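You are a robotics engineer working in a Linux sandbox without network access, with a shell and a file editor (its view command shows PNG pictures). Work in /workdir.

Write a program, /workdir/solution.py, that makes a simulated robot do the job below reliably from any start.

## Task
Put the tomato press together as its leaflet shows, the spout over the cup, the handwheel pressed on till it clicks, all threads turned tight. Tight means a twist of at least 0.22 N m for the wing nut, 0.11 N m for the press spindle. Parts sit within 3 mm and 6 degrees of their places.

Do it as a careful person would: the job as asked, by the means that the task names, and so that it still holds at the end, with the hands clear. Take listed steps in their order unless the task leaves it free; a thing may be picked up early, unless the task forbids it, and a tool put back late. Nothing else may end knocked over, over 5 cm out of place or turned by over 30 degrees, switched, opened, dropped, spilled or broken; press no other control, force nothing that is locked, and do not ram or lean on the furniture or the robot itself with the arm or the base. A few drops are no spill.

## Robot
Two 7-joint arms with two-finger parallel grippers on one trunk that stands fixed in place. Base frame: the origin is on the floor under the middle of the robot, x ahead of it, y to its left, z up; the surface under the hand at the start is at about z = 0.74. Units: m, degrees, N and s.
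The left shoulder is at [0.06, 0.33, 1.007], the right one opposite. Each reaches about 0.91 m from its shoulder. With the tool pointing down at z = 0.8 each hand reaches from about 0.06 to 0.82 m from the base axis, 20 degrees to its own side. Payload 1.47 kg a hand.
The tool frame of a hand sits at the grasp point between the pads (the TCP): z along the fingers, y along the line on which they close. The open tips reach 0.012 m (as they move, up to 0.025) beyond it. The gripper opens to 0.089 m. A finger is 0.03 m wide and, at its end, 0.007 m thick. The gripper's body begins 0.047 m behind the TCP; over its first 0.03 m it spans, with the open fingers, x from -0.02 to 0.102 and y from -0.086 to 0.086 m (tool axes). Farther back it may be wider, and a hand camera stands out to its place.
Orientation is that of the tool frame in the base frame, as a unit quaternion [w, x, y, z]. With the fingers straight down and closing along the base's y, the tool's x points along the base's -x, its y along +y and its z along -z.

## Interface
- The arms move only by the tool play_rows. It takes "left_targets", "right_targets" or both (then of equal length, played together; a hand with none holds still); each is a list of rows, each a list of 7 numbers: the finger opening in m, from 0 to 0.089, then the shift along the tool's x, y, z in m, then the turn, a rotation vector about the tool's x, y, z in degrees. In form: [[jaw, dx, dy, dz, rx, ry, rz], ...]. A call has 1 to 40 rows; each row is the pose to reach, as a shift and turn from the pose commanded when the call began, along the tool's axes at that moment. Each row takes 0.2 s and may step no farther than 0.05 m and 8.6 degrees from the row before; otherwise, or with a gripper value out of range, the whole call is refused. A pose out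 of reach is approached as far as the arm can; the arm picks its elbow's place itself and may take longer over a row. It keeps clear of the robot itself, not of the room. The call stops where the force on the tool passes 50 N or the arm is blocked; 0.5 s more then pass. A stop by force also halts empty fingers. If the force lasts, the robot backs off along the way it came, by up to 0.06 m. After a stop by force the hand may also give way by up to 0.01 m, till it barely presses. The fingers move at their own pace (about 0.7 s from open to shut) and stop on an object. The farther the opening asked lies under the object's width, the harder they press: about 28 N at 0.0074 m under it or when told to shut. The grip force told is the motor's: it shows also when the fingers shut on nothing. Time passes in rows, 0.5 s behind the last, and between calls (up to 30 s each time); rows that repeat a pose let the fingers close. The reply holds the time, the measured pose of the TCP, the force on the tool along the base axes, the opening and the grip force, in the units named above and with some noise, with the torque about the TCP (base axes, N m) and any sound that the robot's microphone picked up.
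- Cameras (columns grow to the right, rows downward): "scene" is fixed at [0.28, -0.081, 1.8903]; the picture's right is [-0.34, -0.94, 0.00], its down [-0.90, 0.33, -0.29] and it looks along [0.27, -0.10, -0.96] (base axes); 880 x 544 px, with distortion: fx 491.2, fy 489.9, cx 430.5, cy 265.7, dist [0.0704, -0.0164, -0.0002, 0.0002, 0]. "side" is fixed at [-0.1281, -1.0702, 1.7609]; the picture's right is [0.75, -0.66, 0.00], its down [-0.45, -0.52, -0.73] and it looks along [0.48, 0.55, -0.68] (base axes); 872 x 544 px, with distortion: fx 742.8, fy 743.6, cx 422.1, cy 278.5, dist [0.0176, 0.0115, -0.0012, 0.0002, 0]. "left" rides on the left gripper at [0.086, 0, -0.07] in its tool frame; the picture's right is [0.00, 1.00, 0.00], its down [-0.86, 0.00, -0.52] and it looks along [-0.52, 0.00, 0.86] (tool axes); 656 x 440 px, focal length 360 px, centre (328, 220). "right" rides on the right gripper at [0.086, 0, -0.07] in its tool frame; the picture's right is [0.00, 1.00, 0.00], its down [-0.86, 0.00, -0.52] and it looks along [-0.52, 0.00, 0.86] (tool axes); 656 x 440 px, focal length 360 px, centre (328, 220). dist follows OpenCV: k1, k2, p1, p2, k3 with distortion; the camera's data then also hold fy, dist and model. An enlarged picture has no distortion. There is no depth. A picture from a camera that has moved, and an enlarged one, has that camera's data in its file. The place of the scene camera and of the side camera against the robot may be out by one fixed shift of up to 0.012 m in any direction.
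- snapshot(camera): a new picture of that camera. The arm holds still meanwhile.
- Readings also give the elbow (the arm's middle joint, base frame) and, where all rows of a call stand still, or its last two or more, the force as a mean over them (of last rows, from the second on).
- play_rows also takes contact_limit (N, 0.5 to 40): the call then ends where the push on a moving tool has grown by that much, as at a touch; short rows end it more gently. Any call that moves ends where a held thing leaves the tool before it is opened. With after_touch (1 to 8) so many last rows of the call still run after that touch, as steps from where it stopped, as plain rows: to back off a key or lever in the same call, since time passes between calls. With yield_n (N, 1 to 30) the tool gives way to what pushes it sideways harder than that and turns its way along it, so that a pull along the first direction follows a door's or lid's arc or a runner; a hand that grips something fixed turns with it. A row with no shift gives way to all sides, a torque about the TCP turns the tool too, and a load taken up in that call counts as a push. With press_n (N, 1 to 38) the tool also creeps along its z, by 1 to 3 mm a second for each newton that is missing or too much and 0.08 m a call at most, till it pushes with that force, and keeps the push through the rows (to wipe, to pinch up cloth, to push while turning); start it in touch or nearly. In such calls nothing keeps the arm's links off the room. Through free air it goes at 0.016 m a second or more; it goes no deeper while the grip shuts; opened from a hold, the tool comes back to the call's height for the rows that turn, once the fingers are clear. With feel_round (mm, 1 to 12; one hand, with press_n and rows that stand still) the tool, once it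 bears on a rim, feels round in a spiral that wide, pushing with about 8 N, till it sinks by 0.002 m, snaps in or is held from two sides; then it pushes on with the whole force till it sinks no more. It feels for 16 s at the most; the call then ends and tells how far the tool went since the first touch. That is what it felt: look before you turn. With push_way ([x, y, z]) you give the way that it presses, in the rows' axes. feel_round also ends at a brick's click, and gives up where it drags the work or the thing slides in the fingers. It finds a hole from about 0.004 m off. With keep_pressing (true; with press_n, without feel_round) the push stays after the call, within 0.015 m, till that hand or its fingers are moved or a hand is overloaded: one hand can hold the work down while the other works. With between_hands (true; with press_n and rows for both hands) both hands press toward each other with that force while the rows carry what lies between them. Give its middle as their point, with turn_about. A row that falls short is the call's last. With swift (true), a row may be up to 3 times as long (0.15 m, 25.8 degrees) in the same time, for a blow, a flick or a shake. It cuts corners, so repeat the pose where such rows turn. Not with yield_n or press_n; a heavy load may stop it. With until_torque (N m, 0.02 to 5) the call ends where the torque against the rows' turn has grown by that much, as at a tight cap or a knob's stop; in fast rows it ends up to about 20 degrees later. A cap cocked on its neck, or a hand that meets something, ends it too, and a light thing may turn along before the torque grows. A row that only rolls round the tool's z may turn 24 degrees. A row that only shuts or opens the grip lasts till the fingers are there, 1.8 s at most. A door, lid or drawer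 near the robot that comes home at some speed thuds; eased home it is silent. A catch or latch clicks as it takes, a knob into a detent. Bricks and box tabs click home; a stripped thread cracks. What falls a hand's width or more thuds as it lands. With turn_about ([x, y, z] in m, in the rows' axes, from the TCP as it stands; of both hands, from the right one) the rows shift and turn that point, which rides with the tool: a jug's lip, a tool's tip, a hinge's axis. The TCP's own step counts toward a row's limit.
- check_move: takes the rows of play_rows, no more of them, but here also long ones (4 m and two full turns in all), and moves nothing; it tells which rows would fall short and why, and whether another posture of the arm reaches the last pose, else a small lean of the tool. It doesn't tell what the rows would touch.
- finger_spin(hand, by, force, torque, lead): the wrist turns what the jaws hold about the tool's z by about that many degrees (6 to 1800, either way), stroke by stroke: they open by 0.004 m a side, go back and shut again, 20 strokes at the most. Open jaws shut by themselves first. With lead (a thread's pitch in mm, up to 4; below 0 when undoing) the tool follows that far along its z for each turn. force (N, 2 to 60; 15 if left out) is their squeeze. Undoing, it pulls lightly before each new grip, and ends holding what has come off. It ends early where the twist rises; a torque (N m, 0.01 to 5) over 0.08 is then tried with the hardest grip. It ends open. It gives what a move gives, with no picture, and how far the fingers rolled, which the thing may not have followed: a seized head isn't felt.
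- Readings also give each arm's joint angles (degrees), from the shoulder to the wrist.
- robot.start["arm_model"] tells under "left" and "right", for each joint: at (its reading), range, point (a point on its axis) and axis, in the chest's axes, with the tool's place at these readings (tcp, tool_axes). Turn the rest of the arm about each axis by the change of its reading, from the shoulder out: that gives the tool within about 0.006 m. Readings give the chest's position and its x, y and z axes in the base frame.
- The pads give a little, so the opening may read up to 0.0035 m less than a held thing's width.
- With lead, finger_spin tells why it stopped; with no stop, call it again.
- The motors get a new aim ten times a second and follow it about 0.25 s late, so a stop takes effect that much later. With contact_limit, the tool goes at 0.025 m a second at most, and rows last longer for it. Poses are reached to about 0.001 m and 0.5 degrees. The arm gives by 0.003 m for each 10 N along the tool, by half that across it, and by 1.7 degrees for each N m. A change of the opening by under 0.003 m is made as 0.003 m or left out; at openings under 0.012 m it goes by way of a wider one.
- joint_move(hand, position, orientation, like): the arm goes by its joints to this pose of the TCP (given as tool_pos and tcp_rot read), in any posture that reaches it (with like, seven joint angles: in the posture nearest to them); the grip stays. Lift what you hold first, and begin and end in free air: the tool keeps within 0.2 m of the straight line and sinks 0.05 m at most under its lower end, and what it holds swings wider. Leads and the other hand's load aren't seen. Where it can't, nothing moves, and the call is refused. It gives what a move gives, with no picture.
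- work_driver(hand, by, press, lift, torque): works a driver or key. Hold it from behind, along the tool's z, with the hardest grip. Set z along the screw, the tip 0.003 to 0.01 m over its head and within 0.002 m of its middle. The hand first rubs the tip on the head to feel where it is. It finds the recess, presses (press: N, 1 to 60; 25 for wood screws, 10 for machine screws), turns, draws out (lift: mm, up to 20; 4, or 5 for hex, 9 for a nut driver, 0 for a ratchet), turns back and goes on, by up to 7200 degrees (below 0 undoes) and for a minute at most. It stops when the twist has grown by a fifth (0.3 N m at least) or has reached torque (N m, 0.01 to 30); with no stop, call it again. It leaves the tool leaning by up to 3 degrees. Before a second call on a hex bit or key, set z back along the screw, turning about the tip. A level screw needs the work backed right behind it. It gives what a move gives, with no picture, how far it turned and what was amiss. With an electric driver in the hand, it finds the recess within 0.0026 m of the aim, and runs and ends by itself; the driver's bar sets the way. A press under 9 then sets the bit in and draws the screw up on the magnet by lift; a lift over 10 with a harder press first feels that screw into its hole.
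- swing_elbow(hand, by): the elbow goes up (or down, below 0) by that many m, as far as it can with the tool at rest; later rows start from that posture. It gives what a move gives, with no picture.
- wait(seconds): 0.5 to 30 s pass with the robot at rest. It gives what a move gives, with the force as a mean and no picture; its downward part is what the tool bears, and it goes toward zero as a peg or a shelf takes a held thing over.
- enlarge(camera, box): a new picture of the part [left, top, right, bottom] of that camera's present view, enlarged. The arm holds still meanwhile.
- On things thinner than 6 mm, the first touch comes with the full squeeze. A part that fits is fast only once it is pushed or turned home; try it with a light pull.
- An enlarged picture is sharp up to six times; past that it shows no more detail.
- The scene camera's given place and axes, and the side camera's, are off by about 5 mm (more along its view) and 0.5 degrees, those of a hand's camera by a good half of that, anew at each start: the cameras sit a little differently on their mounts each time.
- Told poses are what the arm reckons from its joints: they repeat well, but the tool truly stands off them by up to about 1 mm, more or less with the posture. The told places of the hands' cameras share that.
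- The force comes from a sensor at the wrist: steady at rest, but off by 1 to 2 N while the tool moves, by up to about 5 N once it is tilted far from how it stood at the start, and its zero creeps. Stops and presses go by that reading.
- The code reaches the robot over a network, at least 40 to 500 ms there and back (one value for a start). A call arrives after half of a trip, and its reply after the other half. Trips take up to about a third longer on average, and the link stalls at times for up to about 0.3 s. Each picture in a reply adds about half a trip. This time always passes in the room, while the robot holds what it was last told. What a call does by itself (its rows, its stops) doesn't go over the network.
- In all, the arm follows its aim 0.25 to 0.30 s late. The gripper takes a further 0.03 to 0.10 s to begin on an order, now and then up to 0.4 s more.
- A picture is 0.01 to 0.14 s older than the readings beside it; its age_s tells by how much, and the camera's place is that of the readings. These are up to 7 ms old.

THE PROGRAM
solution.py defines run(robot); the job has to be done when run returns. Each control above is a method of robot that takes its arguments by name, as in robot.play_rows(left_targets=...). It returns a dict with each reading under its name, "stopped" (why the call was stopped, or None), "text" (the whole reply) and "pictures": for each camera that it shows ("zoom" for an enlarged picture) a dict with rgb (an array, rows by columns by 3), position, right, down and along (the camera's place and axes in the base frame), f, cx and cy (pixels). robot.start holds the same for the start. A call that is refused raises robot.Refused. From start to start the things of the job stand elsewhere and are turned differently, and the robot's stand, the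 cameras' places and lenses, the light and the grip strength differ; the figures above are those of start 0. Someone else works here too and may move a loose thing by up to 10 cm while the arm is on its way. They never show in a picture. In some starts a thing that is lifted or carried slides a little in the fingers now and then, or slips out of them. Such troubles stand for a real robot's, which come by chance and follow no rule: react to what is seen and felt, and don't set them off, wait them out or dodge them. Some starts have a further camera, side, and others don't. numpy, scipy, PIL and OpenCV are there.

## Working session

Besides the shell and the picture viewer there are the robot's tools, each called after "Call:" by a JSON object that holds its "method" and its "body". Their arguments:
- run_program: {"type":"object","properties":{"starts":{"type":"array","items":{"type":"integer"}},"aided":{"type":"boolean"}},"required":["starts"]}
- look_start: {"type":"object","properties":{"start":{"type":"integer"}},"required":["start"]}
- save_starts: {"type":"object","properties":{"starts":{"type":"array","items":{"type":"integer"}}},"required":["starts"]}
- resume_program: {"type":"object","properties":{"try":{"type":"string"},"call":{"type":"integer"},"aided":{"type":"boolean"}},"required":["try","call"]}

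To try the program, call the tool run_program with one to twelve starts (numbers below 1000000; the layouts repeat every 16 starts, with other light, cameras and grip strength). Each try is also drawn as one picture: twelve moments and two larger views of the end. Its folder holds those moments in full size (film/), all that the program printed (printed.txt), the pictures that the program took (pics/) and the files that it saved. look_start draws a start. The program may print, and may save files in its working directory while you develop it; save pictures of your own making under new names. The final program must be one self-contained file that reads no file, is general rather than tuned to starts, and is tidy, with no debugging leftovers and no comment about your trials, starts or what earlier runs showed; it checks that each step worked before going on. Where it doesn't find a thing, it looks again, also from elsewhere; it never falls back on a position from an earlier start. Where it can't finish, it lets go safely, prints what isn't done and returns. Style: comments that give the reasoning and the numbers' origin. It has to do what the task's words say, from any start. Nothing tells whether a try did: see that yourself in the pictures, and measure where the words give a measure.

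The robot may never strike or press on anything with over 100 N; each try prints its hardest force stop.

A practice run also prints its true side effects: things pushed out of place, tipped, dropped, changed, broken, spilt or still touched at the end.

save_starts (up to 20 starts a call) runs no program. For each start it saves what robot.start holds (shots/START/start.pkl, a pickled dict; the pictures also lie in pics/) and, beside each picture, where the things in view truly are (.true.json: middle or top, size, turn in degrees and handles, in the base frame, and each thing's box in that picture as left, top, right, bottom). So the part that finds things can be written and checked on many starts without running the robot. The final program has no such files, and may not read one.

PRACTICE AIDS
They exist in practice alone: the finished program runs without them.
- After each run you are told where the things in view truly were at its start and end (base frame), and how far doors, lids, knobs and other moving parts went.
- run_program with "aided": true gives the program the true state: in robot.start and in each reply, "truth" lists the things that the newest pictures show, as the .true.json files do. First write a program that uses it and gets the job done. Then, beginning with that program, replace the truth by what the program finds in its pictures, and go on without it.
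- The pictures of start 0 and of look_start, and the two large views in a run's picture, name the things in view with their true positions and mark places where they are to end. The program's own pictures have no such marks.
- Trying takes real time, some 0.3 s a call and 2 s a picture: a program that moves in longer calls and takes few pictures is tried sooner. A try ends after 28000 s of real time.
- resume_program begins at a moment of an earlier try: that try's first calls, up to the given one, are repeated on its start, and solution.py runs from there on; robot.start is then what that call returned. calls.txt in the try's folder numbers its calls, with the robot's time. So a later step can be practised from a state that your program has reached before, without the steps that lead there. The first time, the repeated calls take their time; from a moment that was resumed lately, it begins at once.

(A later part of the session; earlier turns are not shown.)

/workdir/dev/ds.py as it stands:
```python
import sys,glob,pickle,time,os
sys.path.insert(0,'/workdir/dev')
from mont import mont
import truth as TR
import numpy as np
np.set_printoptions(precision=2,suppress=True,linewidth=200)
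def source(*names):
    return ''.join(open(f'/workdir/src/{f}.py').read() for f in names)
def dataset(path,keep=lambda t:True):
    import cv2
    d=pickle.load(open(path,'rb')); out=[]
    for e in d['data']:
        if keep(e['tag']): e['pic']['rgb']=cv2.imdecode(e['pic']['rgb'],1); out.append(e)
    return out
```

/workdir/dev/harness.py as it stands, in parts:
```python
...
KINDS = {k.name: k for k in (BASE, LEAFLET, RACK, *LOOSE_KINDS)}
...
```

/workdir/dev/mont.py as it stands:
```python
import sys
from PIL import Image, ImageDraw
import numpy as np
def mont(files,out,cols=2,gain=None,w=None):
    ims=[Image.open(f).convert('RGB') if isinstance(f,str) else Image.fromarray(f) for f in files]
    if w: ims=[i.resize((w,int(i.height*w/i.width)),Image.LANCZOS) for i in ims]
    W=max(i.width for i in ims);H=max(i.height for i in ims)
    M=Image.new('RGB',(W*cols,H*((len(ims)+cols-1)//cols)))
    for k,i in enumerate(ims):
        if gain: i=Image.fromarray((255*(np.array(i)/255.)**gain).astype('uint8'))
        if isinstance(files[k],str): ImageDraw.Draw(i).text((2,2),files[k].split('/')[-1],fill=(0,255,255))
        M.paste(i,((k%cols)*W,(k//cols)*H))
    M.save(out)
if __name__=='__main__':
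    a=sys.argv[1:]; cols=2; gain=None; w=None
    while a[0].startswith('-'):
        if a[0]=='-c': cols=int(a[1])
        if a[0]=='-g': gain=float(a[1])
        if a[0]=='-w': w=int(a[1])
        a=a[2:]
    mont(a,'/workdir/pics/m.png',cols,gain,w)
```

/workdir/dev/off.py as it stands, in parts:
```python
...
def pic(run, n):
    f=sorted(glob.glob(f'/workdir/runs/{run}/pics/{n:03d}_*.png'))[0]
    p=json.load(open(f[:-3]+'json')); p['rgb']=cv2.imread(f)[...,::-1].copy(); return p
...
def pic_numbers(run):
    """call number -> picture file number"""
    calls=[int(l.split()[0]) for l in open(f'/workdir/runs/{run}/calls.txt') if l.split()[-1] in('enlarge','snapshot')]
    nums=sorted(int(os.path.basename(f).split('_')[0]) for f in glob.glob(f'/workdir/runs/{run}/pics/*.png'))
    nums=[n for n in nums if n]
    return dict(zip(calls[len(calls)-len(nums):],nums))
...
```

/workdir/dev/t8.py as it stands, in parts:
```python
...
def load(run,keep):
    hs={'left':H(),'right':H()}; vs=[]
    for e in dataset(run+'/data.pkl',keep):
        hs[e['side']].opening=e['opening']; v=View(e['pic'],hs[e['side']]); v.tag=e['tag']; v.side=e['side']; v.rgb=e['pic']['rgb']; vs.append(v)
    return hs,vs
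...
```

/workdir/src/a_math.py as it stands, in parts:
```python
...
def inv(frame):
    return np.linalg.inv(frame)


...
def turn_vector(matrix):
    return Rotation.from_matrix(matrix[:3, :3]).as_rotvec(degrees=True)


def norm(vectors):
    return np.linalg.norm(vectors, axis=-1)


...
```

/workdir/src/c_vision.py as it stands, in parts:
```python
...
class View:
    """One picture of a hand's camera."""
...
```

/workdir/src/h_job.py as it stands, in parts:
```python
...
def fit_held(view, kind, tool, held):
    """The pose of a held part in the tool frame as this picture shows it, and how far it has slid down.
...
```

Call:
{"method": "run_program", "body": {"starts": [49,50,52,53,54,57,58,60,61,63], "aided": true}}

```text
start 49: the program ran to its end; ended at 1024 s after 569 calls; force stops 0; side effects: tp tube1 was dropped, not set down; tp pan was dropped, not set down; tp grid was dropped, not set down; tp cup was dropped, not set down; tp spindle was dropped, not set down; tp plate was dropped, not set down; picture: runs/024_start49/film.png
truly, at the start (base frame, m): juice cup middle [0.408, 0.094, 0.77], turned -50.0 degrees; seed sieve middle [0.513, 0.343, 0.75], turned -124.0 degrees; juice pan middle [0.669, 0.264, 0.751], turned -89.0 degrees; drain tray middle [0.71, 0.49, 0.749], turned 25.0 degrees; press basket middle [0.564, -0.186, 0.776], turned 10.0 degrees; pressing plate middle [0.697, -0.19, 0.781], turned -80.0 degrees; thrust pad middle [0.712, -0.423, 0.749], turned -118.0 degrees; spacer tube middle [0.662, -0.295, 0.814], turned -93.0 degrees; washer middle [0.592, -0.291, 0.772], turned -93.0 degrees; spacer tube middle [0.719, -0.298, 0.814], turned -93.0 degrees; washer middle [0.589, -0.345, 0.772], turned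 -93.0 degrees; crossbeam middle [0.759, 0.005, 0.748], turned 91.0 degrees; wing nut middle [0.444, -0.26, 0.751], turned 19.0 degrees; wing nut middle [0.912, -0.193, 0.751], turned -151.0 degrees; press spindle middle [0.583, -0.456, 0.753], turned -79.0 degrees; handwheel middle [0.814, -0.199, 0.754], turned -91.0 degrees
truly, at the end (base frame, m): juice cup middle [0.602, -0.015, 0.781], turned -131.0 degrees; seed sieve middle [0.515, 0.347, 0.75], turned -127.0 degrees; juice pan middle [0.686, 0.196, 0.759], turned -85.0 degrees; drain tray middle [0.698, 0.446, 0.749], turned 24.0 degrees; press basket middle [0.475, -0.18, 0.776], turned 10.0 degrees; pressing plate middle [0.626, -0.182, 0.767], turned -101.0 degrees; thrust pad middle [0.692, -0.457, 0.749], turned 58.0 degrees; spacer tube middle [0.68, -0.123, 0.756], turned 5.0 degrees; washer middle [0.626, -0.222, 0.741], turned -94.0 degrees; spacer tube middle [0.825, -0.275, 0.749], turned 50.0 degrees; washer middle [0.59, -0.347, 0.772], turned -100.0 degrees; crossbeam middle [0.759, 0.005, 0.748], turned 91.0 degrees; wing nut middle [0.444, -0.26, 0.751], turned 19.0 degrees; wing nut middle [0.877, -0.129, 0.751], turned -151.0 degrees; press spindle middle [0.65, -0.378, 0.767], turned -20.0 degrees; handwheel middle [0.812, -0.196, 0.754], turned -85.0 degrees

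start 50: the program ran to its end; ended at 963 s after 571 calls; force stops 0; side effects: tp grid was dropped, not set down; tp wheel was dropped, not set down; tp pan was dropped, not set down; tp plate was dropped, not set down; tp cup was dropped, not set down; tp beam was dropped, not set down; picture: runs/024_start50/film.png
truly, at the start (base frame, m): juice cup middle [0.384, -0.234, 0.77], turned -32.0 degrees; seed sieve middle [0.456, 0.059, 0.75], turned -142.0 degrees; juice pan middle [0.609, 0.04, 0.751], turned -86.0 degrees; drain tray middle [0.477, 0.261, 0.749], turned 94.0 degrees; press basket middle [0.526, -0.433, 0.776], turned -90.0 degrees; pressing plate middle [0.643, -0.435, 0.781], turned -89.0 degrees; thrust pad middle [0.407, -0.506, 0.749], turned 10.0 degrees; spacer tube middle [0.608, -0.558, 0.814], turned -80.0 degrees; washer middle [0.539, -0.57, 0.772], turned -80.0 degrees; spacer tube middle [0.665, -0.548, 0.814], turned -80.0 degrees; washer middle [0.549, -0.623, 0.772], turned -80.0 degrees; crossbeam middle [0.745, -0.281, 0.748], turned -94.0 degrees; wing nut middle [0.769, -0.457, 0.751], turned 72.0 degrees; wing nut middle [0.416, -0.597, 0.751], turned 177.0 degrees; press spindle middle [0.362, -0.334, 0.753], turned 104.0 degrees; handwheel middle [0.905, -0.503, 0.754], turned 139.0 degrees
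truly, at the end (base frame, m): juice cup middle [0.397, -0.216, 0.767], turned -95.0 degrees; seed sieve middle [0.452, -0.024, 0.75], turned -143.0 degrees; juice pan middle [0.605, 0.042, 0.751], turned -86.0 degrees; drain tray middle [0.505, 0.187, 0.749], turned 82.0 degrees; press basket middle [0.509, -0.329, 0.784], turned -93.0 degrees; pressing plate middle [0.677, -0.433, 0.781], turned -86.0 degrees; thrust pad middle [0.441, -0.477, 0.749], turned -104.0 degrees; spacer tube middle [0.625, -0.621, 0.771], turned -179.0 degrees; washer middle [0.538, -0.573, 0.772], turned -102.0 degrees; spacer tube middle [0.647, -0.607, 0.771], turned 177.0 degrees; washer middle [0.547, -0.626, 0.772], turned -99.0 degrees; crossbeam middle [0.735, -0.28, 0.748], turned -91.0 degrees; wing nut middle [0.769, -0.457, 0.751], turned 72.0 degrees; wing nut middle [0.429, -0.571, 0.748], turned 141.0 degrees; press spindle middle [0.285, -0.438, 0.753], turned 82.0 degrees; handwheel middle [0.844, -0.509, 0.754], turned 136.0 degrees

start 52: the program ran to its end; ended at 1132 s after 594 calls; force stops 0; side effects: tp tube1 was dropped, not set down; tp pad was dropped, not set down; tp pan was dropped, not set down; tp plate was dropped, not set down; tp cup was dropped, not set down; tp beam was dropped, not set down; picture: runs/024_start52/film.png
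truly, at the start (base frame, m): juice cup middle [0.423, -0.065, 0.77], turned 63.0 degrees; seed sieve middle [0.363, 0.07, 0.75], turned -51.0 degrees; juice pan middle [0.648, 0.053, 0.751], turned -81.0 degrees; drain tray middle [0.623, 0.253, 0.749], turned -174.0 degrees; press basket middle [0.369, -0.254, 0.776], turned -165.0 degrees; pressing plate middle [0.669, -0.42, 0.781], turned -93.0 degrees; thrust pad middle [0.547, -0.448, 0.749], turned 166.0 degrees; spacer tube middle [0.606, -0.531, 0.814], turned -91.0 degrees; washer middle [0.536, -0.53, 0.772], turned -91.0 degrees; spacer tube middle [0.663, -0.532, 0.814], turned -91.0 degrees; washer middle [0.535, -0.584, 0.772], turned -91.0 degrees; crossbeam middle [0.731, -0.24, 0.748], turned -102.0 degrees; wing nut middle [0.311, -0.557, 0.751], turned 59.0 degrees; wing nut middle [0.755, -0.503, 0.751], turned 21.0 degrees; press spindle middle [0.36, -0.493, 0.753], turned 149.0 degrees; handwheel middle [0.899, -0.367, 0.754], turned 125.0 degrees
truly, at the end (base frame, m):

start 53: the program ran to its end; ended at 905 s after 543 calls; force stops 0; side effects: tp basket is still touched; tp plate was dropped, not set down; tp tube1 was dropped, not set down; tp tube2 was dropped, not set down; tp basket was dropped, not set down; tp grid was dropped, not set down; picture: runs/024_start53/film.png
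truly, at the start (base frame, m): juice cup middle [0.436, 0.227, 0.77], turned 62.0 degrees; seed sieve middle [0.454, 0.085, 0.75], turned -71.0 degrees; juice pan middle [0.685, 0.277, 0.751], turned -84.0 degrees; drain tray middle [0.629, 0.494, 0.749], turned -102.0 degrees; press basket middle [0.42, -0.196, 0.776], turned -156.0 degrees; pressing plate middle [0.676, -0.18, 0.781], turned -104.0 degrees; thrust pad middle [0.695, -0.453, 0.749], turned 27.0 degrees; spacer tube middle [0.654, -0.299, 0.814], turned -90.0 degrees; washer middle [0.584, -0.299, 0.772], turned -90.0 degrees; spacer tube middle [0.711, -0.3, 0.814], turned -90.0 degrees; washer middle [0.583, -0.353, 0.772], turned -90.0 degrees; crossbeam middle [0.793, 0.017, 0.748], turned -90.0 degrees; wing nut middle [0.761, -0.427, 0.751], turned -53.0 degrees; wing nut middle [0.815, -0.331, 0.751], turned 143.0 degrees; press spindle middle [0.498, -0.347, 0.753], turned 24.0 degrees; handwheel middle [0.88, -0.133, 0.754], turned -86.0 degrees
truly, at the end (base frame, m): juice cup middle [0.423, 0.338, 0.767], turned 10.0 degrees; seed sieve middle [0.454, 0.096, 0.75], turned -71.0 degrees; juice pan middle [0.681, 0.273, 0.751], turned -85.0 degrees; drain tray middle [0.634, 0.472, 0.749], turned -103.0 degrees; press basket middle [0.202, -0.281, 0.768], turned 32.0 degrees; pressing plate middle [0.745, -0.157, 0.781], turned -28.0 degrees; thrust pad middle [0.708, -0.423, 0.749], turned -55.0 degrees; spacer tube middle [0.671, -0.297, 0.771], turned -3.0 degrees; washer middle [0.63, -0.219, 0.741], turned -108.0 degrees; spacer tube middle [0.707, -0.313, 0.814], turned -99.0 degrees; washer middle [0.598, -0.318, 0.763], turned -93.0 degrees; crossbeam middle [0.793, 0.017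, 0.748], turned -90.0 degrees; wing nut middle [0.762, -0.425, 0.751], turned -54.0 degrees; wing nut middle [0.798, -0.332, 0.751], turned 134.0 degrees; press spindle middle [0.292, -0.233, 0.753], turned -101.0 degrees; handwheel middle [0.88, -0.133, 0.754], turned -86.0 degrees

start 54: the program ran to its end; ended at 962 s after 573 calls; force stops 0; side effects: tp basket is still touched; tp pad was dropped, not set down; tp tube2 was dropped, not set down; tp wheel was dropped, not set down; tp basket was dropped, not set down; tp tube1 was dropped, not set down; picture: runs/024_start54/film.png
truly, at the start (base frame, m): juice cup middle [0.402, 0.071, 0.77], turned 27.0 degrees; seed sieve middle [0.431, 0.228, 0.75], turned -98.0 degrees; juice pan middle [0.68, 0.28, 0.751], turned 1.0 degrees; drain tray middle [0.412, 0.476, 0.749], turned 142.0 degrees; press basket middle [0.397, -0.108, 0.776], turned 61.0 degrees; pressing plate middle [0.585, -0.181, 0.781], turned -83.0 degrees; thrust pad middle [0.676, -0.445, 0.749], turned 161.0 degrees; spacer tube middle [0.64, -0.306, 0.814], turned -84.0 degrees; washer middle [0.571, -0.313, 0.772], turned -84.0 degrees; spacer tube middle [0.697, -0.3, 0.814], turned -84.0 degrees; washer middle [0.576, -0.367, 0.772], turned -84.0 degrees; crossbeam middle [0.784, 0.057, 0.748], turned -88.0 degrees; wing nut middle [0.354, -0.226, 0.751], turned -48.0 degrees; wing nut middle [0.484, -0.227, 0.751], turned 91.0 degrees; press spindle middle [0.738, -0.174, 0.753], turned 77.0 degrees; handwheel middle [0.902, -0.221, 0.754], turned 19.0 degrees
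truly, at the end (base frame, m): juice cup middle [0.487, 0.049, 0.767], turned 71.0 degrees; seed sieve middle [0.456, 0.215, 0.75], turned -94.0 degrees; juice pan middle [0.689, 0.237, 0.751], turned -14.0 degrees; drain tray middle [0.414, 0.471, 0.749], turned 143.0 degrees; press basket middle [0.202, -0.174, 0.768], turned -148.0 degrees; pressing plate middle [0.59, -0.176, 0.781], turned -89.0 degrees; thrust pad middle [0.68, -0.429, 0.749], turned 140.0 degrees; spacer tube middle [0.661, -0.31, 0.825], turned -80.0 degrees; washer middle [0.57, -0.332, 0.768], turned -80.0 degrees; spacer tube middle [0.758, -0.319, 0.762], turned 128.0 degrees; washer middle [0.598, -0.339, 0.763], turned -78.0 degrees; crossbeam middle [0.784, 0.057, 0.748], turned -88.0 degrees; wing nut middle [0.417, -0.172, 0.75], turned -45.0 degrees; wing nut middle [0.46, -0.207, 0.751], turned 101.0 degrees; press spindle middle [0.619, -0.24, 0.753], turned 101.0 degrees; handwheel middle [0.892, -0.219, 0.754], turned 14.0 degrees

start 57: the program ran to its end; ended at 1060 s after 550 calls; force stops 0; side effects: tp basket is still touched; tp basket was dropped, not set down; tp pad was dropped, not set down; tp grid was dropped, not set down; tp tube1 was dropped, not set down; tp cup was dropped, not set down; picture: runs/024_start57/film.png
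truly, at the start (base frame, m): juice cup middle [0.476, 0.04, 0.77], turned -82.0 degrees; seed sieve middle [0.634, 0.378, 0.75], turned -175.0 degrees; juice pan middle [0.712, 0.165, 0.751], turned -92.0 degrees; drain tray middle [0.488, 0.264, 0.749], turned -95.0 degrees; press basket middle [0.566, -0.282, 0.776], turned -86.0 degrees; pressing plate middle [0.714, -0.29, 0.781], turned -63.0 degrees; thrust pad middle [0.479, -0.296, 0.749], turned -12.0 degrees; spacer tube middle [0.623, -0.406, 0.814], turned -86.0 degrees; washer middle [0.553, -0.411, 0.772], turned -86.0 degrees; spacer tube middle [0.68, -0.401, 0.814], turned -86.0 degrees; washer middle [0.557, -0.465, 0.772], turned -86.0 degrees; crossbeam middle [0.761, -0.097, 0.748], turned -92.0 degrees; wing nut middle [0.677, -0.545, 0.751], turned -16.0 degrees; wing nut middle [0.519, -0.525, 0.751], turned 174.0 degrees; press spindle middle [0.351, -0.339, 0.753], turned 23.0 degrees; handwheel middle [0.852, -0.468, 0.754], turned 37.0 degrees
truly, at the end (base frame, m): juice cup middle [0.497, 0.164, 0.77], turned 80.0 degrees; seed sieve middle [0.627, 0.402, 0.75], turned -179.0 degrees; juice pan middle [0.707, 0.16, 0.751], turned -91.0 degrees; drain tray middle [0.426, 0.251, 0.749], turned -98.0 degrees; press basket middle [0.193, -0.206, 0.779], turned 0.0 degrees; pressing plate middle [0.724, -0.29, 0.781], turned -76.0 degrees; thrust pad middle [0.739, -0.376, 0.75], turned -34.0 degrees; spacer tube middle [0.588, -0.37, 0.765], turned 4.0 degrees; washer middle [0.554, -0.407, 0.772], turned -94.0 degrees; spacer tube middle [0.68, -0.402, 0.814], turned -75.0 degrees; washer middle [0.555, -0.463, 0.772], turned -94.0 degrees; crossbeam middle [0.761, -0.097, 0.748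], turned -92.0 degrees; wing nut middle [0.679, -0.548, 0.751], turned -1.0 degrees; wing nut middle [0.515, -0.523, 0.751], turned 175.0 degrees; press spindle middle [0.248, -0.655, 0.753], turned 151.0 degrees; handwheel middle [0.839, -0.465, 0.754], turned 40.0 degrees

start 58: the program ran to its end; ended at 857 s after 505 calls; force stops 0; side effects: tp tube2 was dropped, not set down; tp spindle was dropped, not set down; tp tube1 was dropped, not set down; tp pan was dropped, not set down; tp cup was dropped, not set down; tp plate was dropped, not set down; picture: runs/024_start58/film.png
truly, at the start (base frame, m): juice cup middle [0.428, -0.014, 0.77], turned 171.0 degrees; seed sieve middle [0.561, 0.151, 0.75], turned 5.0 degrees; juice pan middle [0.706, 0.213, 0.751], turned -92.0 degrees; drain tray middle [0.51, 0.319, 0.749], turned -51.0 degrees; press basket middle [0.496, -0.24, 0.776], turned -83.0 degrees; pressing plate middle [0.891, -0.384, 0.781], turned -64.0 degrees; thrust pad middle [0.457, -0.14, 0.749], turned 21.0 degrees; spacer tube middle [0.583, -0.378, 0.814], turned -101.0 degrees; washer middle [0.515, -0.365, 0.772], turned -101.0 degrees; spacer tube middle [0.639, -0.389, 0.814], turned -101.0 degrees; washer middle [0.505, -0.418, 0.772], turned -101.0 degrees; crossbeam middle [0.779, -0.043, 0.748], turned -91.0 degrees; wing nut middle [0.725, -0.379, 0.751], turned 34.0 degrees; wing nut middle [0.73, -0.242, 0.751], turned 165.0 degrees; press spindle middle [0.613, -0.268, 0.753], turned 61.0 degrees; handwheel middle [0.912, -0.24, 0.754], turned -123.0 degrees
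truly, at the end (base frame, m): juice cup middle [0.241, 0.032, 0.767], turned 147.0 degrees; seed sieve middle [0.572, 0.027, 0.762], turned -5.0 degrees; juice pan middle [0.7, 0.211, 0.751], turned -92.0 degrees; drain tray middle [0.507, 0.314, 0.749], turned -51.0 degrees; press basket middle [0.493, -0.19, 0.776], turned -80.0 degrees; pressing plate middle [0.935, -0.253, 0.788], turned -57.0 degrees; thrust pad middle [0.443, -0.116, 0.749], turned 26.0 degrees; spacer tube middle [0.587, -0.395, 0.814], turned -157.0 degrees; washer middle [0.519, -0.381, 0.768], turned -93.0 degrees; spacer tube middle [0.712, -0.469, 0.749], turned 102.0 degrees; washer middle [0.566, -0.332, 0.741], turned 90.0 degrees; crossbeam middle [0.779, -0.043, 0.748], turned -91.0 degrees; wing nut middle [0.711, -0.359, 0.751], turned -109.0 degrees; wing nut middle [0.693, -0.359, 0.751], turned -148.0 degrees; press spindle middle [0.802, -0.406, 0.753], turned 61.0 degrees; handwheel middle [0.944, -0.185, 0.755], turned -149.0 degrees

start 60: the program ran to its end; ended at 1252 s after 637 calls; force stops 0; side effects: tp pad was dropped, not set down; tp wheel was dropped, not set down; tp pan was dropped, not set down; tp plate was dropped, not set down; tp grid was dropped, not set down; tp tube2 was dropped, not set down; picture: runs/024_start60/film.png
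truly, at the start (base frame, m): juice cup middle [0.448, 0.254, 0.77], turned -74.0 degrees; seed sieve middle [0.493, 0.364, 0.75], turned -4.0 degrees; juice pan middle [0.71, 0.369, 0.751], turned -89.0 degrees; drain tray middle [0.524, 0.546, 0.749], turned -16.0 degrees; press basket middle [0.57, -0.085, 0.776], turned -90.0 degrees; pressing plate middle [0.707, -0.083, 0.781], turned -85.0 degrees; thrust pad middle [0.572, -0.294, 0.751], turned -58.0 degrees; spacer tube middle [0.622, -0.219, 0.814], turned -113.0 degrees; washer middle [0.557, -0.192, 0.772], turned -113.0 degrees; spacer tube middle [0.674, -0.242, 0.814], turned -113.0 degrees; washer middle [0.536, -0.241, 0.772], turned -113.0 degrees; crossbeam middle [0.794, 0.055, 0.748], turned -90.0 degrees; wing nut middle [0.758, -0.227, 0.751], turned 151.0 degrees; wing nut middle [0.794, -0.302, 0.751], turned 145.0 degrees; press spindle middle [0.475, -0.009, 0.753], turned 37.0 degrees; handwheel middle [0.86, -0.182, 0.754], turned -169.0 degrees
truly, at the end (base frame, m): juice cup middle [0.472, 0.236, 0.767], turned -135.0 degrees; seed sieve middle [0.5, 0.331, 0.75], turned -5.0 degrees; juice pan middle [0.7, 0.368, 0.751], turned -88.0 degrees; drain tray middle [0.58, 0.457, 0.749], turned -24.0 degrees; press basket middle [0.559, -0.071, 0.776], turned -84.0 degrees; pressing plate middle [0.772, -0.097, 0.767], turned -129.0 degrees; thrust pad middle [0.505, -0.429, 0.749], turned -27.0 degrees; spacer tube middle [0.622, -0.219, 0.814], turned -116.0 degrees; washer middle [0.574, -0.179, 0.763], turned -132.0 degrees; spacer tube middle [0.729, -0.28, 0.761], turned -148.0 degrees; washer middle [0.494, -0.17, 0.741], turned -19.0 degrees; crossbeam middle [0.794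, 0.055, 0.748], turned -90.0 degrees; wing nut middle [0.739, -0.228, 0.751], turned 150.0 degrees; wing nut middle [0.897, -0.169, 0.75], turned 40.0 degrees; press spindle middle [0.37, 0.085, 0.753], turned 44.0 degrees; handwheel middle [0.843, -0.122, 0.765], turned -166.0 degrees

start 61: the program ran to its end; ended at 950 s after 564 calls; force stops 0; side effects: tp basket was dropped, not set down; tp grid was dropped, not set down; tp pad was dropped, not set down; tp cup was dropped, not set down; tp tube2 was dropped, not set down; tp tube1 was dropped, not set down; picture: runs/024_start61/film.png
truly, at the start (base frame, m): juice cup middle [0.454, 0.195, 0.77], turned -117.0 degrees; seed sieve middle [0.555, 0.228, 0.75], turned -40.0 degrees; juice pan middle [0.733, 0.314, 0.751], turned -89.0 degrees; drain tray middle [0.515, 0.416, 0.749], turned 141.0 degrees; press basket middle [0.41, 0.037, 0.776], turned 10.0 degrees; pressing plate middle [0.919, -0.176, 0.781], turned 18.0 degrees; thrust pad middle [0.814, -0.267, 0.749], turned -107.0 degrees; spacer tube middle [0.64, -0.303, 0.814], turned -83.0 degrees; washer middle [0.57, -0.311, 0.772], turned -83.0 degrees; spacer tube middle [0.696, -0.296, 0.814], turned -83.0 degrees; washer middle [0.577, -0.364, 0.772], turned -83.0 degrees; crossbeam middle [0.802, 0.03, 0.748], turned -94.0 degrees; wing nut middle [0.545, -0.472, 0.751], turned 152.0 degrees; wing nut middle [0.647, -0.446, 0.751], turned -52.0 degrees; press spindle middle [0.681, -0.21, 0.753], turned -98.0 degrees; handwheel middle [0.466, -0.195, 0.754], turned -157.0 degrees
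truly, at the end (base frame, m): juice cup middle [0.486, 0.294, 0.767], turned 172.0 degrees; seed sieve middle [0.576, 0.079, 0.762], turned -51.0 degrees; juice pan middle [0.737, 0.315, 0.751], turned -89.0 degrees; drain tray middle [0.518, 0.392, 0.749], turned 140.0 degrees; press basket middle [0.468, -0.038, 0.776], turned -30.0 degrees; pressing plate middle [0.918, -0.175, 0.781], turned 14.0 degrees; thrust pad middle [0.778, -0.151, 0.75], turned -92.0 degrees; spacer tube middle [0.639, -0.303, 0.814], turned -72.0 degrees; washer middle [0.572, -0.309, 0.772], turned -66.0 degrees; spacer tube middle [0.718, -0.188, 0.792], turned -62.0 degrees; washer middle [0.575, -0.363, 0.772], turned -55.0 degrees; crossbeam middle [0.802, 0.03, 0.748], turned -94.0 degrees; wing nut middle [0.547, -0.471, 0.751], turned 152.0 degrees; wing nut middle [0.647, -0.447, 0.751], turned -51.0 degrees; press spindle middle [0.572, -0.115, 0.753], turned -106.0 degrees; handwheel middle [0.477, -0.18, 0.754], turned -161.0 degrees

start 63: the program ran to its end; ended at 1066 s after 569 calls; force stops 0; side effects: tp tube1 was dropped, not set down; tp beam was dropped, not set down; tp grid was dropped, not set down; tp plate was dropped, not set down; tp pan was dropped, not set down; tp pad was dropped, not set down; picture: runs/024_start63/film.png
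truly, at the start (base frame, m): juice cup middle [0.479, 0.06, 0.77], turned -95.0 degrees; seed sieve middle [0.449, 0.173, 0.75], turned 52.0 degrees; juice pan middle [0.693, 0.172, 0.751], turned -96.0 degrees; drain tray middle [0.616, 0.37, 0.749], turned -2.0 degrees; press basket middle [0.413, -0.163, 0.776], turned -166.0 degrees; pressing plate middle [0.631, -0.309, 0.781], turned -2.0 degrees; thrust pad middle [0.742, -0.459, 0.749], turned 67.0 degrees; spacer tube middle [0.625, -0.426, 0.814], turned -95.0 degrees; washer middle [0.555, -0.42, 0.772], turned -95.0 degrees; spacer tube middle [0.681, -0.43, 0.814], turned -95.0 degrees; washer middle [0.55, -0.474, 0.772], turned -95.0 degrees; crossbeam middle [0.787, -0.117, 0.748], turned -99.0 degrees; wing nut middle [0.731, -0.352, 0.751], turned -11.0 degrees; wing nut middle [0.916, -0.261, 0.751], turned 7.0 degrees; press spindle middle [0.699, -0.576, 0.753], turned -39.0 degrees; handwheel middle [0.902, -0.367, 0.754], turned -16.0 degrees
truly, at the end (base frame, m): juice cup middle [0.505, -0.012, 0.77], turned -93.0 degrees; seed sieve middle [0.554, 0.026, 0.75], turned 37.0 degrees; juice pan middle [0.691, 0.114, 0.758], turned -89.0 degrees; drain tray middle [0.613, 0.385, 0.749], turned -4.0 degrees; press basket middle [0.525, -0.092, 0.785], turned -139.0 degrees; pressing plate middle [0.637, -0.307, 0.781], turned -3.0 degrees; thrust pad middle [0.72, -0.46, 0.749], turned 66.0 degrees; spacer tube middle [0.62, -0.428, 0.814], turned -87.0 degrees; washer middle [0.553, -0.418, 0.772], turned -122.0 degrees; spacer tube middle [0.676, -0.436, 0.814], turned -80.0 degrees; washer middle [0.563, -0.571, 0.741], turned -78.0 degrees; crossbeam middle [0.771, -0.123, 0.748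], turned -99.0 degrees; wing nut middle [0.733, -0.352, 0.751], turned -15.0 degrees; wing nut middle [0.916, -0.261, 0.751], turned 7.0 degrees; press spindle middle [0.538, -0.505, 0.764], turned -144.0 degrees; handwheel middle [0.832, -0.374, 0.754], turned -136.0 degrees
```

```bash
cd /workdir
for k in cup sieve pan tray basket plate pad tube crossbeam washer 'wing nut' spindle handwheel; do echo "== $k"; for s in 49 50 52 53 54 57 58 60 61 63; do grep -h "LANDED $k " runs/024_start$s/log.txt | sed "s/  */ /g; s/LANDED $k //; s/size.*//; s/yaw [-0-9.]* //; s/^/$s/" | tr '\n' '|'; done | sed 's/\. / /g; s/\.\]/]/g; s/\.0//g' ; echo; done; grep -h 'STATE dropped' runs/024*/log.txt; grep -E 'TROUBLE|EXC' runs/024*/log.txt | grep -v 'slid too far' | cut -c6-150
```

```text
== cup
49[120] tilt 91 z [ 7 75] at [-67 -30 40] way 223 |50[117] tilt 87 z [-12 65] at [-223 19 26] way 23 |52[118] tilt 87 z [-13 66] at [-183 86 27] way 83 |53[119] tilt 87 z [-14 67] at [-249 322 27] way 112 |54[118] tilt 87 z [-13 66] at [-183 33 25] way 88 |57[118] tilt 180 z [ 0 60] at [-172 249 30] way 127 |58[118] tilt 87 z [-14 67] at [-430 66 26] way 193 |60[120] tilt 87 z [-13 66] at [-199 121 27] way 29 |61[119] tilt 87 z [-10 64] at [-184 280 27] way 104 |63[119] tilt 0 z [ 0 60] at [-159 61 30] way 90 |
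== sieve
49[153] tilt 0 z [ 0 21] at [-156 331 9] way 4 |50[148] tilt 0 z [ 0 21] at [-168 211 9] way 82 |52[150] tilt 0 z [ 0 21] at [-332 340 10] way 84 |53[151] tilt 0 z [ 0 21] at [-216 80 10] way 10 |54[149] tilt 0 z [ 0 21] at [-214 199 8] way 28 |57[147] tilt 0 z [ 0 21] at [-42 487 10] way 26 |58[144] tilt 0 z [12 33] at [-99 62 21] way 124 |60[148] tilt 0 z [ 0 21] at [-171 216 10] way 32 |61[150] tilt 0 z [12 33] at [-94 65 22] way 150 |63[143] tilt 0 z [ 0 21] at [-117 110 10] way 181 |
== pan
49[179] tilt 4 z [ 0 38] at [ 16 181 18] way 68 |50[174] tilt 0 z [ 0 22] at [-15 278 10] way 17 |52[176] tilt 0 z [ 0 22] at [ 22 285 11] way 19 |53[174] tilt 0 z [ 0 22] at [ 9 259 11] way 18 |54[175] tilt 0 z [ 0 22] at [ 19 221 9] way 58 |57[173] tilt 0 z [ 0 22] at [ 38 245 11] way 17 |58[175] tilt 0 z [ 0 22] at [ 28 247 10] way 20 |60[171] tilt 0 z [ 0 22] at [ 29 254 11] way 24 |61[182] tilt 0 z [ 0 22] at [ 68 300 11] way 10 |63[169] tilt 4 z [ 0 36] at [ 20 198 18] way 60 |
== tray
49[210] tilt 0 z [ 0 18] at [ 26 431 8] way 44 |50[201] tilt 0 z [ 0 18] at [-115 423 8] way 78 |52[202] tilt 0 z [ 0 18] at [ 0 480 9] way 7 |53[198] tilt 0 z [ 0 18] at [-39 457 9] way 22 |54[196] tilt 0 z [ 0 18] at [-256 455 7] way 6 |57[200] tilt 0 z [ 0 18] at [-243 336 9] way 61 |58[199] tilt 0 z [ 0 18] at [-165 349 8] way 6 |60[195] tilt 0 z [ 0 18] at [-91 343 9] way 103 |61[204] tilt 0 z [ 0 18] at [-151 378 9] way 23 |63[200] tilt 0 z [ 0 18] at [-59 469 9] way 15 |
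== basket
49[236] tilt 0 z [ 0 72] at [-193 -196 35] way 87 |50[225] tilt 10 z [-4 92] at [-111 -93 43] way 106 |52[227] tilt 0 z [12 84] at [-113 17 48] way 143 |53[224] tilt 144 z [-41 98] at [-466 -298 28] way 234 |54[222] tilt 146 z [-41 97] at [-468 -191 26] way 207 |57[222] tilt 90 z [-20 98] at [-478 -122 39] way 382 |58[223] tilt 0 z [ 0 72] at [-177 -155 35] way 50 |60[221] tilt 0 z [ 0 72] at [-110 -186 36] way 18 |61[228] tilt 0 z [ 0 72] at [-202 -52 36] way 94 |63[225] tilt 11 z [-4 95] at [-145 -8 45] way 132 |
== plate
49[262] tilt 115 z [-33 87] at [ -39 -204 26] way 67 |50[255] tilt 0 z [ 0 83] at [ 57 -197 40] way 34 |52[258] tilt 16 z [ -4 109] at [130 -99 52] way 117 |53[250] tilt 0 z [ 0 83] at [ 76 -171 41] way 74 |54[248] tilt 0 z [ 0 83] at [ -80 -192 39] way 6 |57[248] tilt 0 z [ 0 83] at [ 54 -205 41] way 10 |58[249] tilt 9 z [-3 99] at [ 265 -216 47] way 139 |60[270] tilt 115 z [-50 104] at [ 106 -212 27] way 70 |61[254] tilt 0 z [ 0 83] at [ 247 -190 41] way 2 |63[257] tilt 0 z [ 0 83] at [ -33 -223 41] way 6 |
== pad
49[295] tilt 180 z [ 0 18] at [ 25 -472 8] way 39 |50[279] tilt 180 z [ 0 18] at [-179 -242 8] way 45 |52[289] tilt 38 z [-7 26] at [-109 -94 10] way 125 |53[276] tilt 180 z [ 0 18] at [ 41 -437 9] way 33 |54[272] tilt 180 z [ 0 18] at [ 10 -445 7] way 16 |57[273] tilt 38 z [-9 28] at [ 68 -291 10] way 271 |60[302] tilt 180 z [ 0 18] at [-163 -544 9] way 148 |61[280] tilt 38 z [-6 25] at [ 107 -166 10] way 122 |63[279] tilt 0 z [ 0 18] at [ 51 -376 9] way 22 |
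== tube
49[327] tilt 90 z [ 0 17] at [ 157 -289 8] way 108 |49[359] tilt 82 z [-1 34] at [ 11 -138 15] way 173 |50[309] tilt 90 z [18 43] at [ 27 -369 30] way 58 |50[339] tilt 90 z [22 39] at [ 5 -384 30] way 64 |52[318] tilt 0 z [ 22 126] at [ 43 -296 74] way 1 |52[348] tilt 90 z [-3 20] at [ -1 -205 9] way 92 |53[307] tilt 0 z [ 22 126] at [ 43 -313 74] way 1 |53[339] tilt 90 z [19 42] at [ 4 -297 31] way 25 |54[304] tilt 105 z [-2 46] at [ 88 -335 20] way 63 |54[335] tilt 26 z [ 34 136] at [ -8 -324 83] way 22 |57[304] tilt 0 z [ 22 126] at [ 9 -317 74] way 1 |57[334] tilt 71 z [-3 54] at [ -84 -285 25] way 51 |58[283] tilt 0 z [ 22 126] at [ -86 -343 73] way 1 |58[313] tilt 104 z [-3 44] at [ 34 -389 20] way 73 |60[336] tilt 104 z [ 0 43] at [ 60 -396 22] way 68 |60[367] tilt 0 z [ 22 126] at [ -47 -333 74] way 1 |61[312] tilt 0 z [ 0 104] at [ 47 -203 52] way 111 |61[336] tilt 0 z [ 22 126] at [ -32 -318 74] way 1 |63[301] tilt 0 z [ 22 126] at [ 12 -346 74] way 1 |63[331] tilt 0 z [ 22 126] at [ -45 -341 74] way 2 |
== crossbeam
50[369] tilt 0 z [ 0 16] at [115 -44 7] way 10 |52[381] tilt 7 z [ 0 23] at [84 -6 11] way 27 |63[363] tilt 0 z [ 0 16] at [101 -38 8] way 17 |
== washer
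49[394] tilt 0 z [0 2] at [ -42 -237 0] way 77 |49[425] tilt 0 z [31 33] at [ -77 -362 31] way 2 |50[393] tilt 0 z [31 33] at [ -82 -336 31] way 1 |50[423] tilt 0 z [31 33] at [ -73 -390 31] way 2 |52[413] tilt 0 z [22 24] at [ -82 -273 23] way 22 |52[446] tilt 0 z [31 33] at [ -96 -348 32] way 11 |53[373] tilt 0 z [22 24] at [ -65 -332 23] way 41 |53[404] tilt 0 z [0 2] at [ -38 -234 1] way 92 |54[369] tilt 22 z [22 34] at [ -98 -345 26] way 16 |54[399] tilt 0 z [22 24] at [ -72 -355 21] way 36 |57[365] tilt 0 z [31 33] at [-116 -378 32] way 3 |57[393] tilt 0 z [31 33] at [-117 -322 32] way 4 |58[347] tilt 30 z [20 38] at [-156 -342 28] way 11 |58[377] tilt 180 z [0 2] at [-103 -297 -0] way 107 |60[405] tilt 0 z [0 2] at [-175 -285 1] way 83 |60[440] tilt 0 z [22 24] at [ -95 -294 23] way 22 |61[370] tilt 0 z [31 33] at [ -99 -323 32] way 3 |61[400] tilt 0 z [31 33] at [ -96 -377 32] way 3 |63[387] tilt 0 z [0 2] at [-106 -487 1] way 99 |63[417] tilt 0 z [31 33] at [-115 -336 32] way 2 |
== wing nut
49[460] tilt 0 z [ 0 22] at [ 208 -143 10] way 73 |50[456] tilt 128 z [-6 22] at [-191 -336 7] way 30 |52[475] not in view|52[499] not in view|53[437] tilt 0 z [ 0 22] at [ 95 -439 11] way 3 |53[463] tilt 0 z [ 0 22] at [ 130 -346 11] way 17 |54[433] tilt 0 z [ 0 22] at [-210 -223 9] way 31 |54[455] tilt 90 z [ 0 19] at [-253 -188 8] way 83 |57[423] tilt 0 z [ 0 22] at [-156 -438 11] way 6 |57[448] tilt 0 z [ 0 22] at [ 8 -463 11] way 3 |58[408] tilt 87 z [-7 28] at [ 24 -323 10] way 122 |60[473] tilt 0 z [ 0 22] at [ 70 -342 11] way 19 |60[511] tilt 90 z [-7 27] at [ 228 -264 10] way 184 |61[428] tilt 0 z [ 0 22] at [ -24 -462 11] way 1 |61[452] tilt 0 z [ 0 22] at [-125 -485 11] way 2 |63[448] tilt 0 z [ 0 22] at [ 63 -267 11] way 2 |
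== spindle
49[486] tilt 49 z [-8 63] at [ -17 -393 26] way 103 |50[486] tilt 80 z [-9 35] at [-335 -203 12] way 129 |52[521] not in view|53[489] tilt 80 z [-11 37] at [-376 -250 13] way 235 |54[488] tilt 80 z [-12 38] at [ -51 -256 11] way 137 |57[472] tilt 80 z [-13 40] at [-423 -569 13] way 332 |58[443] tilt 80 z [-12 38] at [ 133 -370 12] way 234 |60[541] tilt 80 z [-12 39] at [-300 -30 13] way 141 |61[478] tilt 80 z [-10 37] at [ -99 -129 13] way 146 |63[476] tilt 120 z [-8 55] at [-131 -421 24] way 175 |
== handwheel
49[518] tilt 0 z [ 0 28] at [ 144 -210 13] way 3 |50[519] tilt 0 z [ 0 28] at [ 224 -273 13] way 61 |54[522] tilt 0 z [ 0 28] at [ 222 -235 12] way 9 |57[498] tilt 0 z [ 0 28] at [ 168 -380 14] way 13 |60[576] tilt 17 z [-7 56] at [ 174 -235 25] way 63 |61[513] tilt 0 z [ 0 28] at [-194 -194 14] way 19 |63[508] tilt 180 z [ 0 28] at [ 163 -289 14] way 70 |
[569] STATE dropped call 569 t 996/1023 cpu 47 real 719 MB 308
[571] STATE dropped call 571 t 939/963 cpu 45 real 682 MB 312
[594] STATE dropped call 594 t 1102/1131 cpu 46 real 769 MB 311
[543] STATE dropped call 543 t 882/905 cpu 45 real 807 MB 311
[573] STATE dropped call 573 t 939/962 cpu 45 real 853 MB 308
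[550] STATE dropped call 550 t 1029/1060 cpu 46 real 859 MB 306
[505] STATE dropped call 505 t 834/857 cpu 46 real 618 MB 309
[637] STATE dropped call 637 t 1220/1251 cpu 50 real 822 MB 307
[564] STATE dropped call 564 t 926/949 cpu 46 real 690 MB 309
[569] STATE dropped call 569 t 1037/1066 cpu 44 real 724 MB 314
024_start49/log.txt:[366] TROUBLE neither hand finds a way to take the crossbeam
024_start49/log.txt:[431] TROUBLE neither hand finds a way to take the wing nut
024_start49/log.txt:[431] TROUBLE neither hand finds a way to take the wing nut
024_start50/log.txt:[429] TROUBLE neither hand finds a way to take the wing nut
024_start50/log.txt:[429] TROUBLE neither hand finds a way to take the wing nut
024_start52/log.txt:[538] TROUBLE the jaws closed to 18 mm on the handwheel
024_start52/log.txt:[538] TROUBLE the jaws closed to 18 mm on the handwheel
024_start53/log.txt:[346] TROUBLE neither hand finds a way to take the crossbeam
024_start53/log.txt:[489] TROUBLE neither hand finds a way to take the handwheel
024_start53/log.txt:[489] TROUBLE neither hand finds a way to take the handwheel
024_start54/log.txt:[191] TROUBLE the part slipped out of the left hand
024_start54/log.txt:[191] TROUBLE the part slipped out of the left hand
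024_start54/log.txt:[342] TROUBLE neither hand finds a way to take the crossbeam
024_start57/log.txt:[340] TROUBLE neither hand finds a way to take the crossbeam
024_start58/log.txt:[256] TROUBLE neither hand finds a way to take the pad
024_start58/log.txt:[256] TROUBLE neither hand finds a way to take the pad
024_start58/log.txt:[320] TROUBLE neither hand finds a way to take the crossbeam
024_start58/log.txt:[415] TROUBLE neither hand finds a way to take the wing nut
024_start58/log.txt:[415] TROUBLE neither hand finds a way to take the wing nut
024_start58/log.txt:[450] TROUBLE neither hand finds a way to take the handwheel
024_start58/log.txt:[450] TROUBLE neither hand finds a way to take the handwheel
024_start60/log.txt:[374] TROUBLE neither hand finds a way to take the crossbeam
024_start61/log.txt:[343] TROUBLE neither hand finds a way to take the crossbeam
024_start61/log.txt:[423] TROUBLE the part slipped out of the right hand
024_start61/log.txt:[423] TROUBLE the part slipped out of the right hand
024_start63/log.txt:[448] TROUBLE neither hand finds a way to take the wing nut
024_start63/log.txt:[448] TROUBLE neither hand finds a way to take the wing nut
```

```bash
cd /workdir/dev; cat >> off.py <<'EOF'
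def notes(run):
    out=[]
    with open(f'/workdir/runs/{run}/notes.pkl','rb') as f:
        while True:
            try: out.append(pickle.load(f))
            except EOFError: return out
class FakeHand: pass
def noted_view(run, n, m):
    h=FakeHand(); h.__dict__.update({k:n[k] for k in('side','told','opening','to_world','mount_error','table_colour')})
    return View(pic(run,m[n['call']]),h)
def held_cases(runs):
    for run in runs:
        m=pic_numbers(run); up=0; v=None
        for n in notes(run):
            if n['tag']=='view': v=n
            if n['tag']=='meddle': up=n['up']
            if n['tag']=='held': yield run,n,up,(lambda v=v,m=m,run=run: noted_view(run,v,m))
RUNS24=[f'024_start{s}' for s in (49,50,52,53,54,57,58,60,61,63)]
EOF
cat > h1.py <<'EOF'
from off import *
import off; off.log=lambda *a:0
res={}
for run,n,up,view in held_cases(RUNS24):
    k=KINDS[n['kind']]; held,slide=fit_held(view(),k,n['pose'],n['held'])
    sw=turn_vector(held@inv(n['held']))
    res.setdefault(k.name,[]).append('%s:%.1f>%.1f%s%s'%(run[-2:],up,slide,'(%.0f,%.0f)'%tuple(sw[:2]) if norm(sw)>1.5 else '','!!' if abs(up-slide)>1.5 else ''))
for k,v in res.items(): print(k,' '.join(v))
EOF
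python3 h1.py
```

```text
cup 49:0.0>1.0 50:5.7>5.7 52:6.6>7.1 53:0.0>0.4 54:9.5>10.7 57:16.7>16.6 58:0.0>-0.1 60:7.0>7.3 61:10.3>10.0 63:10.6>10.5
sieve 49:2.3>2.5 50:0.0>0.1 52:2.5>3.1 53:1.8>1.9 54:2.3>2.6 57:0.0>0.7 58:0.0>-0.2 60:4.0>4.2 61:1.8>1.9 63:0.0>0.5
pan 49:0.0>0.3 50:9.7>9.6 52:5.3>4.6 53:0.0>0.3 54:5.7>4.8 57:0.0>0.7 58:7.7>8.2 60:9.3>7.4(0,-2)!! 61:5.5>5.1 63:0.0>0.3
tray 49:0.0>0.8 50:5.4>6.5 52:0.0>0.8 53:0.0>1.4 57:0.0>-0.6 58:4.9>4.8 60:5.1>4.3 61:5.6>6.3 63:4.9>3.4!!
basket 49:16.6>16.5 50:7.0>7.5 52:0.0>18.6!! 53:0.0>1.6!! 54:8.0>7.4 57:0.0>1.0 58:0.0>-0.1 60:0.0>1.0 61:0.0>0.7 63:0.0>-0.8
plate 49:0.0>-0.2 50:13.0>13.9 52:11.3>11.2 53:0.0>0.8 54:0.0>0.6 57:0.0>0.4 58:13.2>13.6 60:7.0>8.2 61:9.9>11.5!! 63:0.0>0.2
pad 49:2.1>0.9 50:4.8>5.0 52:1.9>2.1 53:4.8>5.2 54:0.0>0.1 57:2.7>2.8 60:1.7>1.2 61:1.7>1.3 63:4.7>4.6
tube 49:12.2>12.2 49:9.4>9.0 50:0.0>-0.2 50:0.0>2.9!! 52:0.0>0.2 52:10.3>10.3 53:15.1>14.0 53:0.0>-0.3 54:0.0>-0.0 54:0.0>0.4 57:6.6>6.8 57:0.0>-0.1 58:12.8>12.4 58:0.0>0.1 60:0.0>-0.0 60:6.2>6.7 61:9.3>8.1 61:12.2>11.7 63:6.5>14.4!! 63:15.9>19.1!!
washer 49:0.0>1.2(0,-2) 49:0.8>0.5 50:2.0>2.7 50:1.7>2.7 52:1.1>1.3 52:1.1>2.2 53:0.0>-0.1 53:1.2>0.3 54:1.3>2.8!! 54:1.3>2.6 57:1.9>2.2 57:0.0>-0.2 58:1.7>1.2 58:1.0>-0.8!! 60:0.0>0.3 60:0.0>0.9 61:0.8>0.7 61:0.0>0.2 63:0.0>0.5 63:0.9>1.0
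wing nut 49:2.1>4.3!! 50:0.0>1.1 52:0.0>0.1 52:0.0>0.4 53:2.7>3.0 53:2.9>2.2 54:2.3>2.8 54:0.0>0.6 57:0.0>0.1 57:1.3>1.0 58:2.4>1.5 60:2.7>2.6 60:1.8>2.3 61:1.4>1.0 63:1.6>16.1!!
spindle 49:4.0>3.8 50:2.1>0.8(-0,-2) 52:0.0>1.7!! 53:0.0>0.3 54:2.8>2.8 57:3.3>3.7 58:0.0>0.5(0,3) 60:0.0>-0.0(-0,-2) 61:0.0>3.8(0,2)!! 63:0.0>7.2(0,3)!!
handwheel 49:5.8>6.1 50:5.2>5.0 54:4.2>7.6!! 57:0.0>0.6 60:0.0>1.3 61:4.0>2.9(-0,-2) 63:6.1>5.0
crossbeam 50:0.0>0.7 52:1.8>0.5 63:4.5>0.5(-0,-2)!!
```

```bash
cd /workdir; python3 dev/mont.py -c 3 -w 1500 runs/024_start52/s*basket_held.jpg runs/024_start63/s*tube_held.jpg runs/024_start63/s*wingnut_held.jpg runs/024_start63/s*spindle_held.jpg runs/024_start61/s*spindle_held.jpg runs/024_start63/s*crossbeam_held.jpg runs/024_start54/s*handwheel_held.jpg runs/024_start49/s*wingnut_held.jpg; grep -B7 -A1 'held slide 16.1' runs/024_start63/log.txt | cut -c1-120
```

```text
[438]   gripped 19.2 (want 20) miss [ 0.2 -0.   0.4] force [ 0.4 -0.6  0.8]
[441]      start 0 share 0.19 slide 1.2 x [0.  0.  0.  1.2 0.  0. ]
[441]      start 4 share 0.19 slide 3.7 x [-0.   0.  -0.  -0.3  0.  -0. ]
[441]      start 8 share 0.22 slide 8.8 x [0.  0.  0.  0.8 0.  0.1]
[441]      start 12 share 0.17 slide 12.2 x [ 0.   0.   0.   0.2  0.  -0. ]
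[441]      start 16 share 0.30 slide 16.1 x [0.  0.1 0.  0.1 0.  0. ]
[441]      start 20 share 0.26 slide 20.3 x [0.  0.  0.  0.3 0.  0. ]
[441]   held slide 16.1 width 19.2 F [ 0.7 -0.4 -1.8]
[441] TROUBLE the wing nut has slid too far in the fingers to be carried
```

View /workdir/pics/m.png

```text
read_image /workdir/pics/m.png failed: ret.returncode=1, ret.stderr=b'convert: the picture is 4500x3018 pixels; each side may be at most 4096\n'
```

```bash
cd /workdir; python3 dev/mont.py -c 3 -w 500 runs/024_start52/s*basket_held.jpg runs/024_start63/s*tube_held.jpg runs/024_start63/s*wingnut_held.jpg runs/024_start63/s*spindle_held.jpg runs/024_start61/s*spindle_held.jpg runs/024_start63/s*crossbeam_held.jpg runs/024_start54/s*handwheel_held.jpg runs/024_start49/s*wingnut_held.jpg
```

```text
(no output)
```

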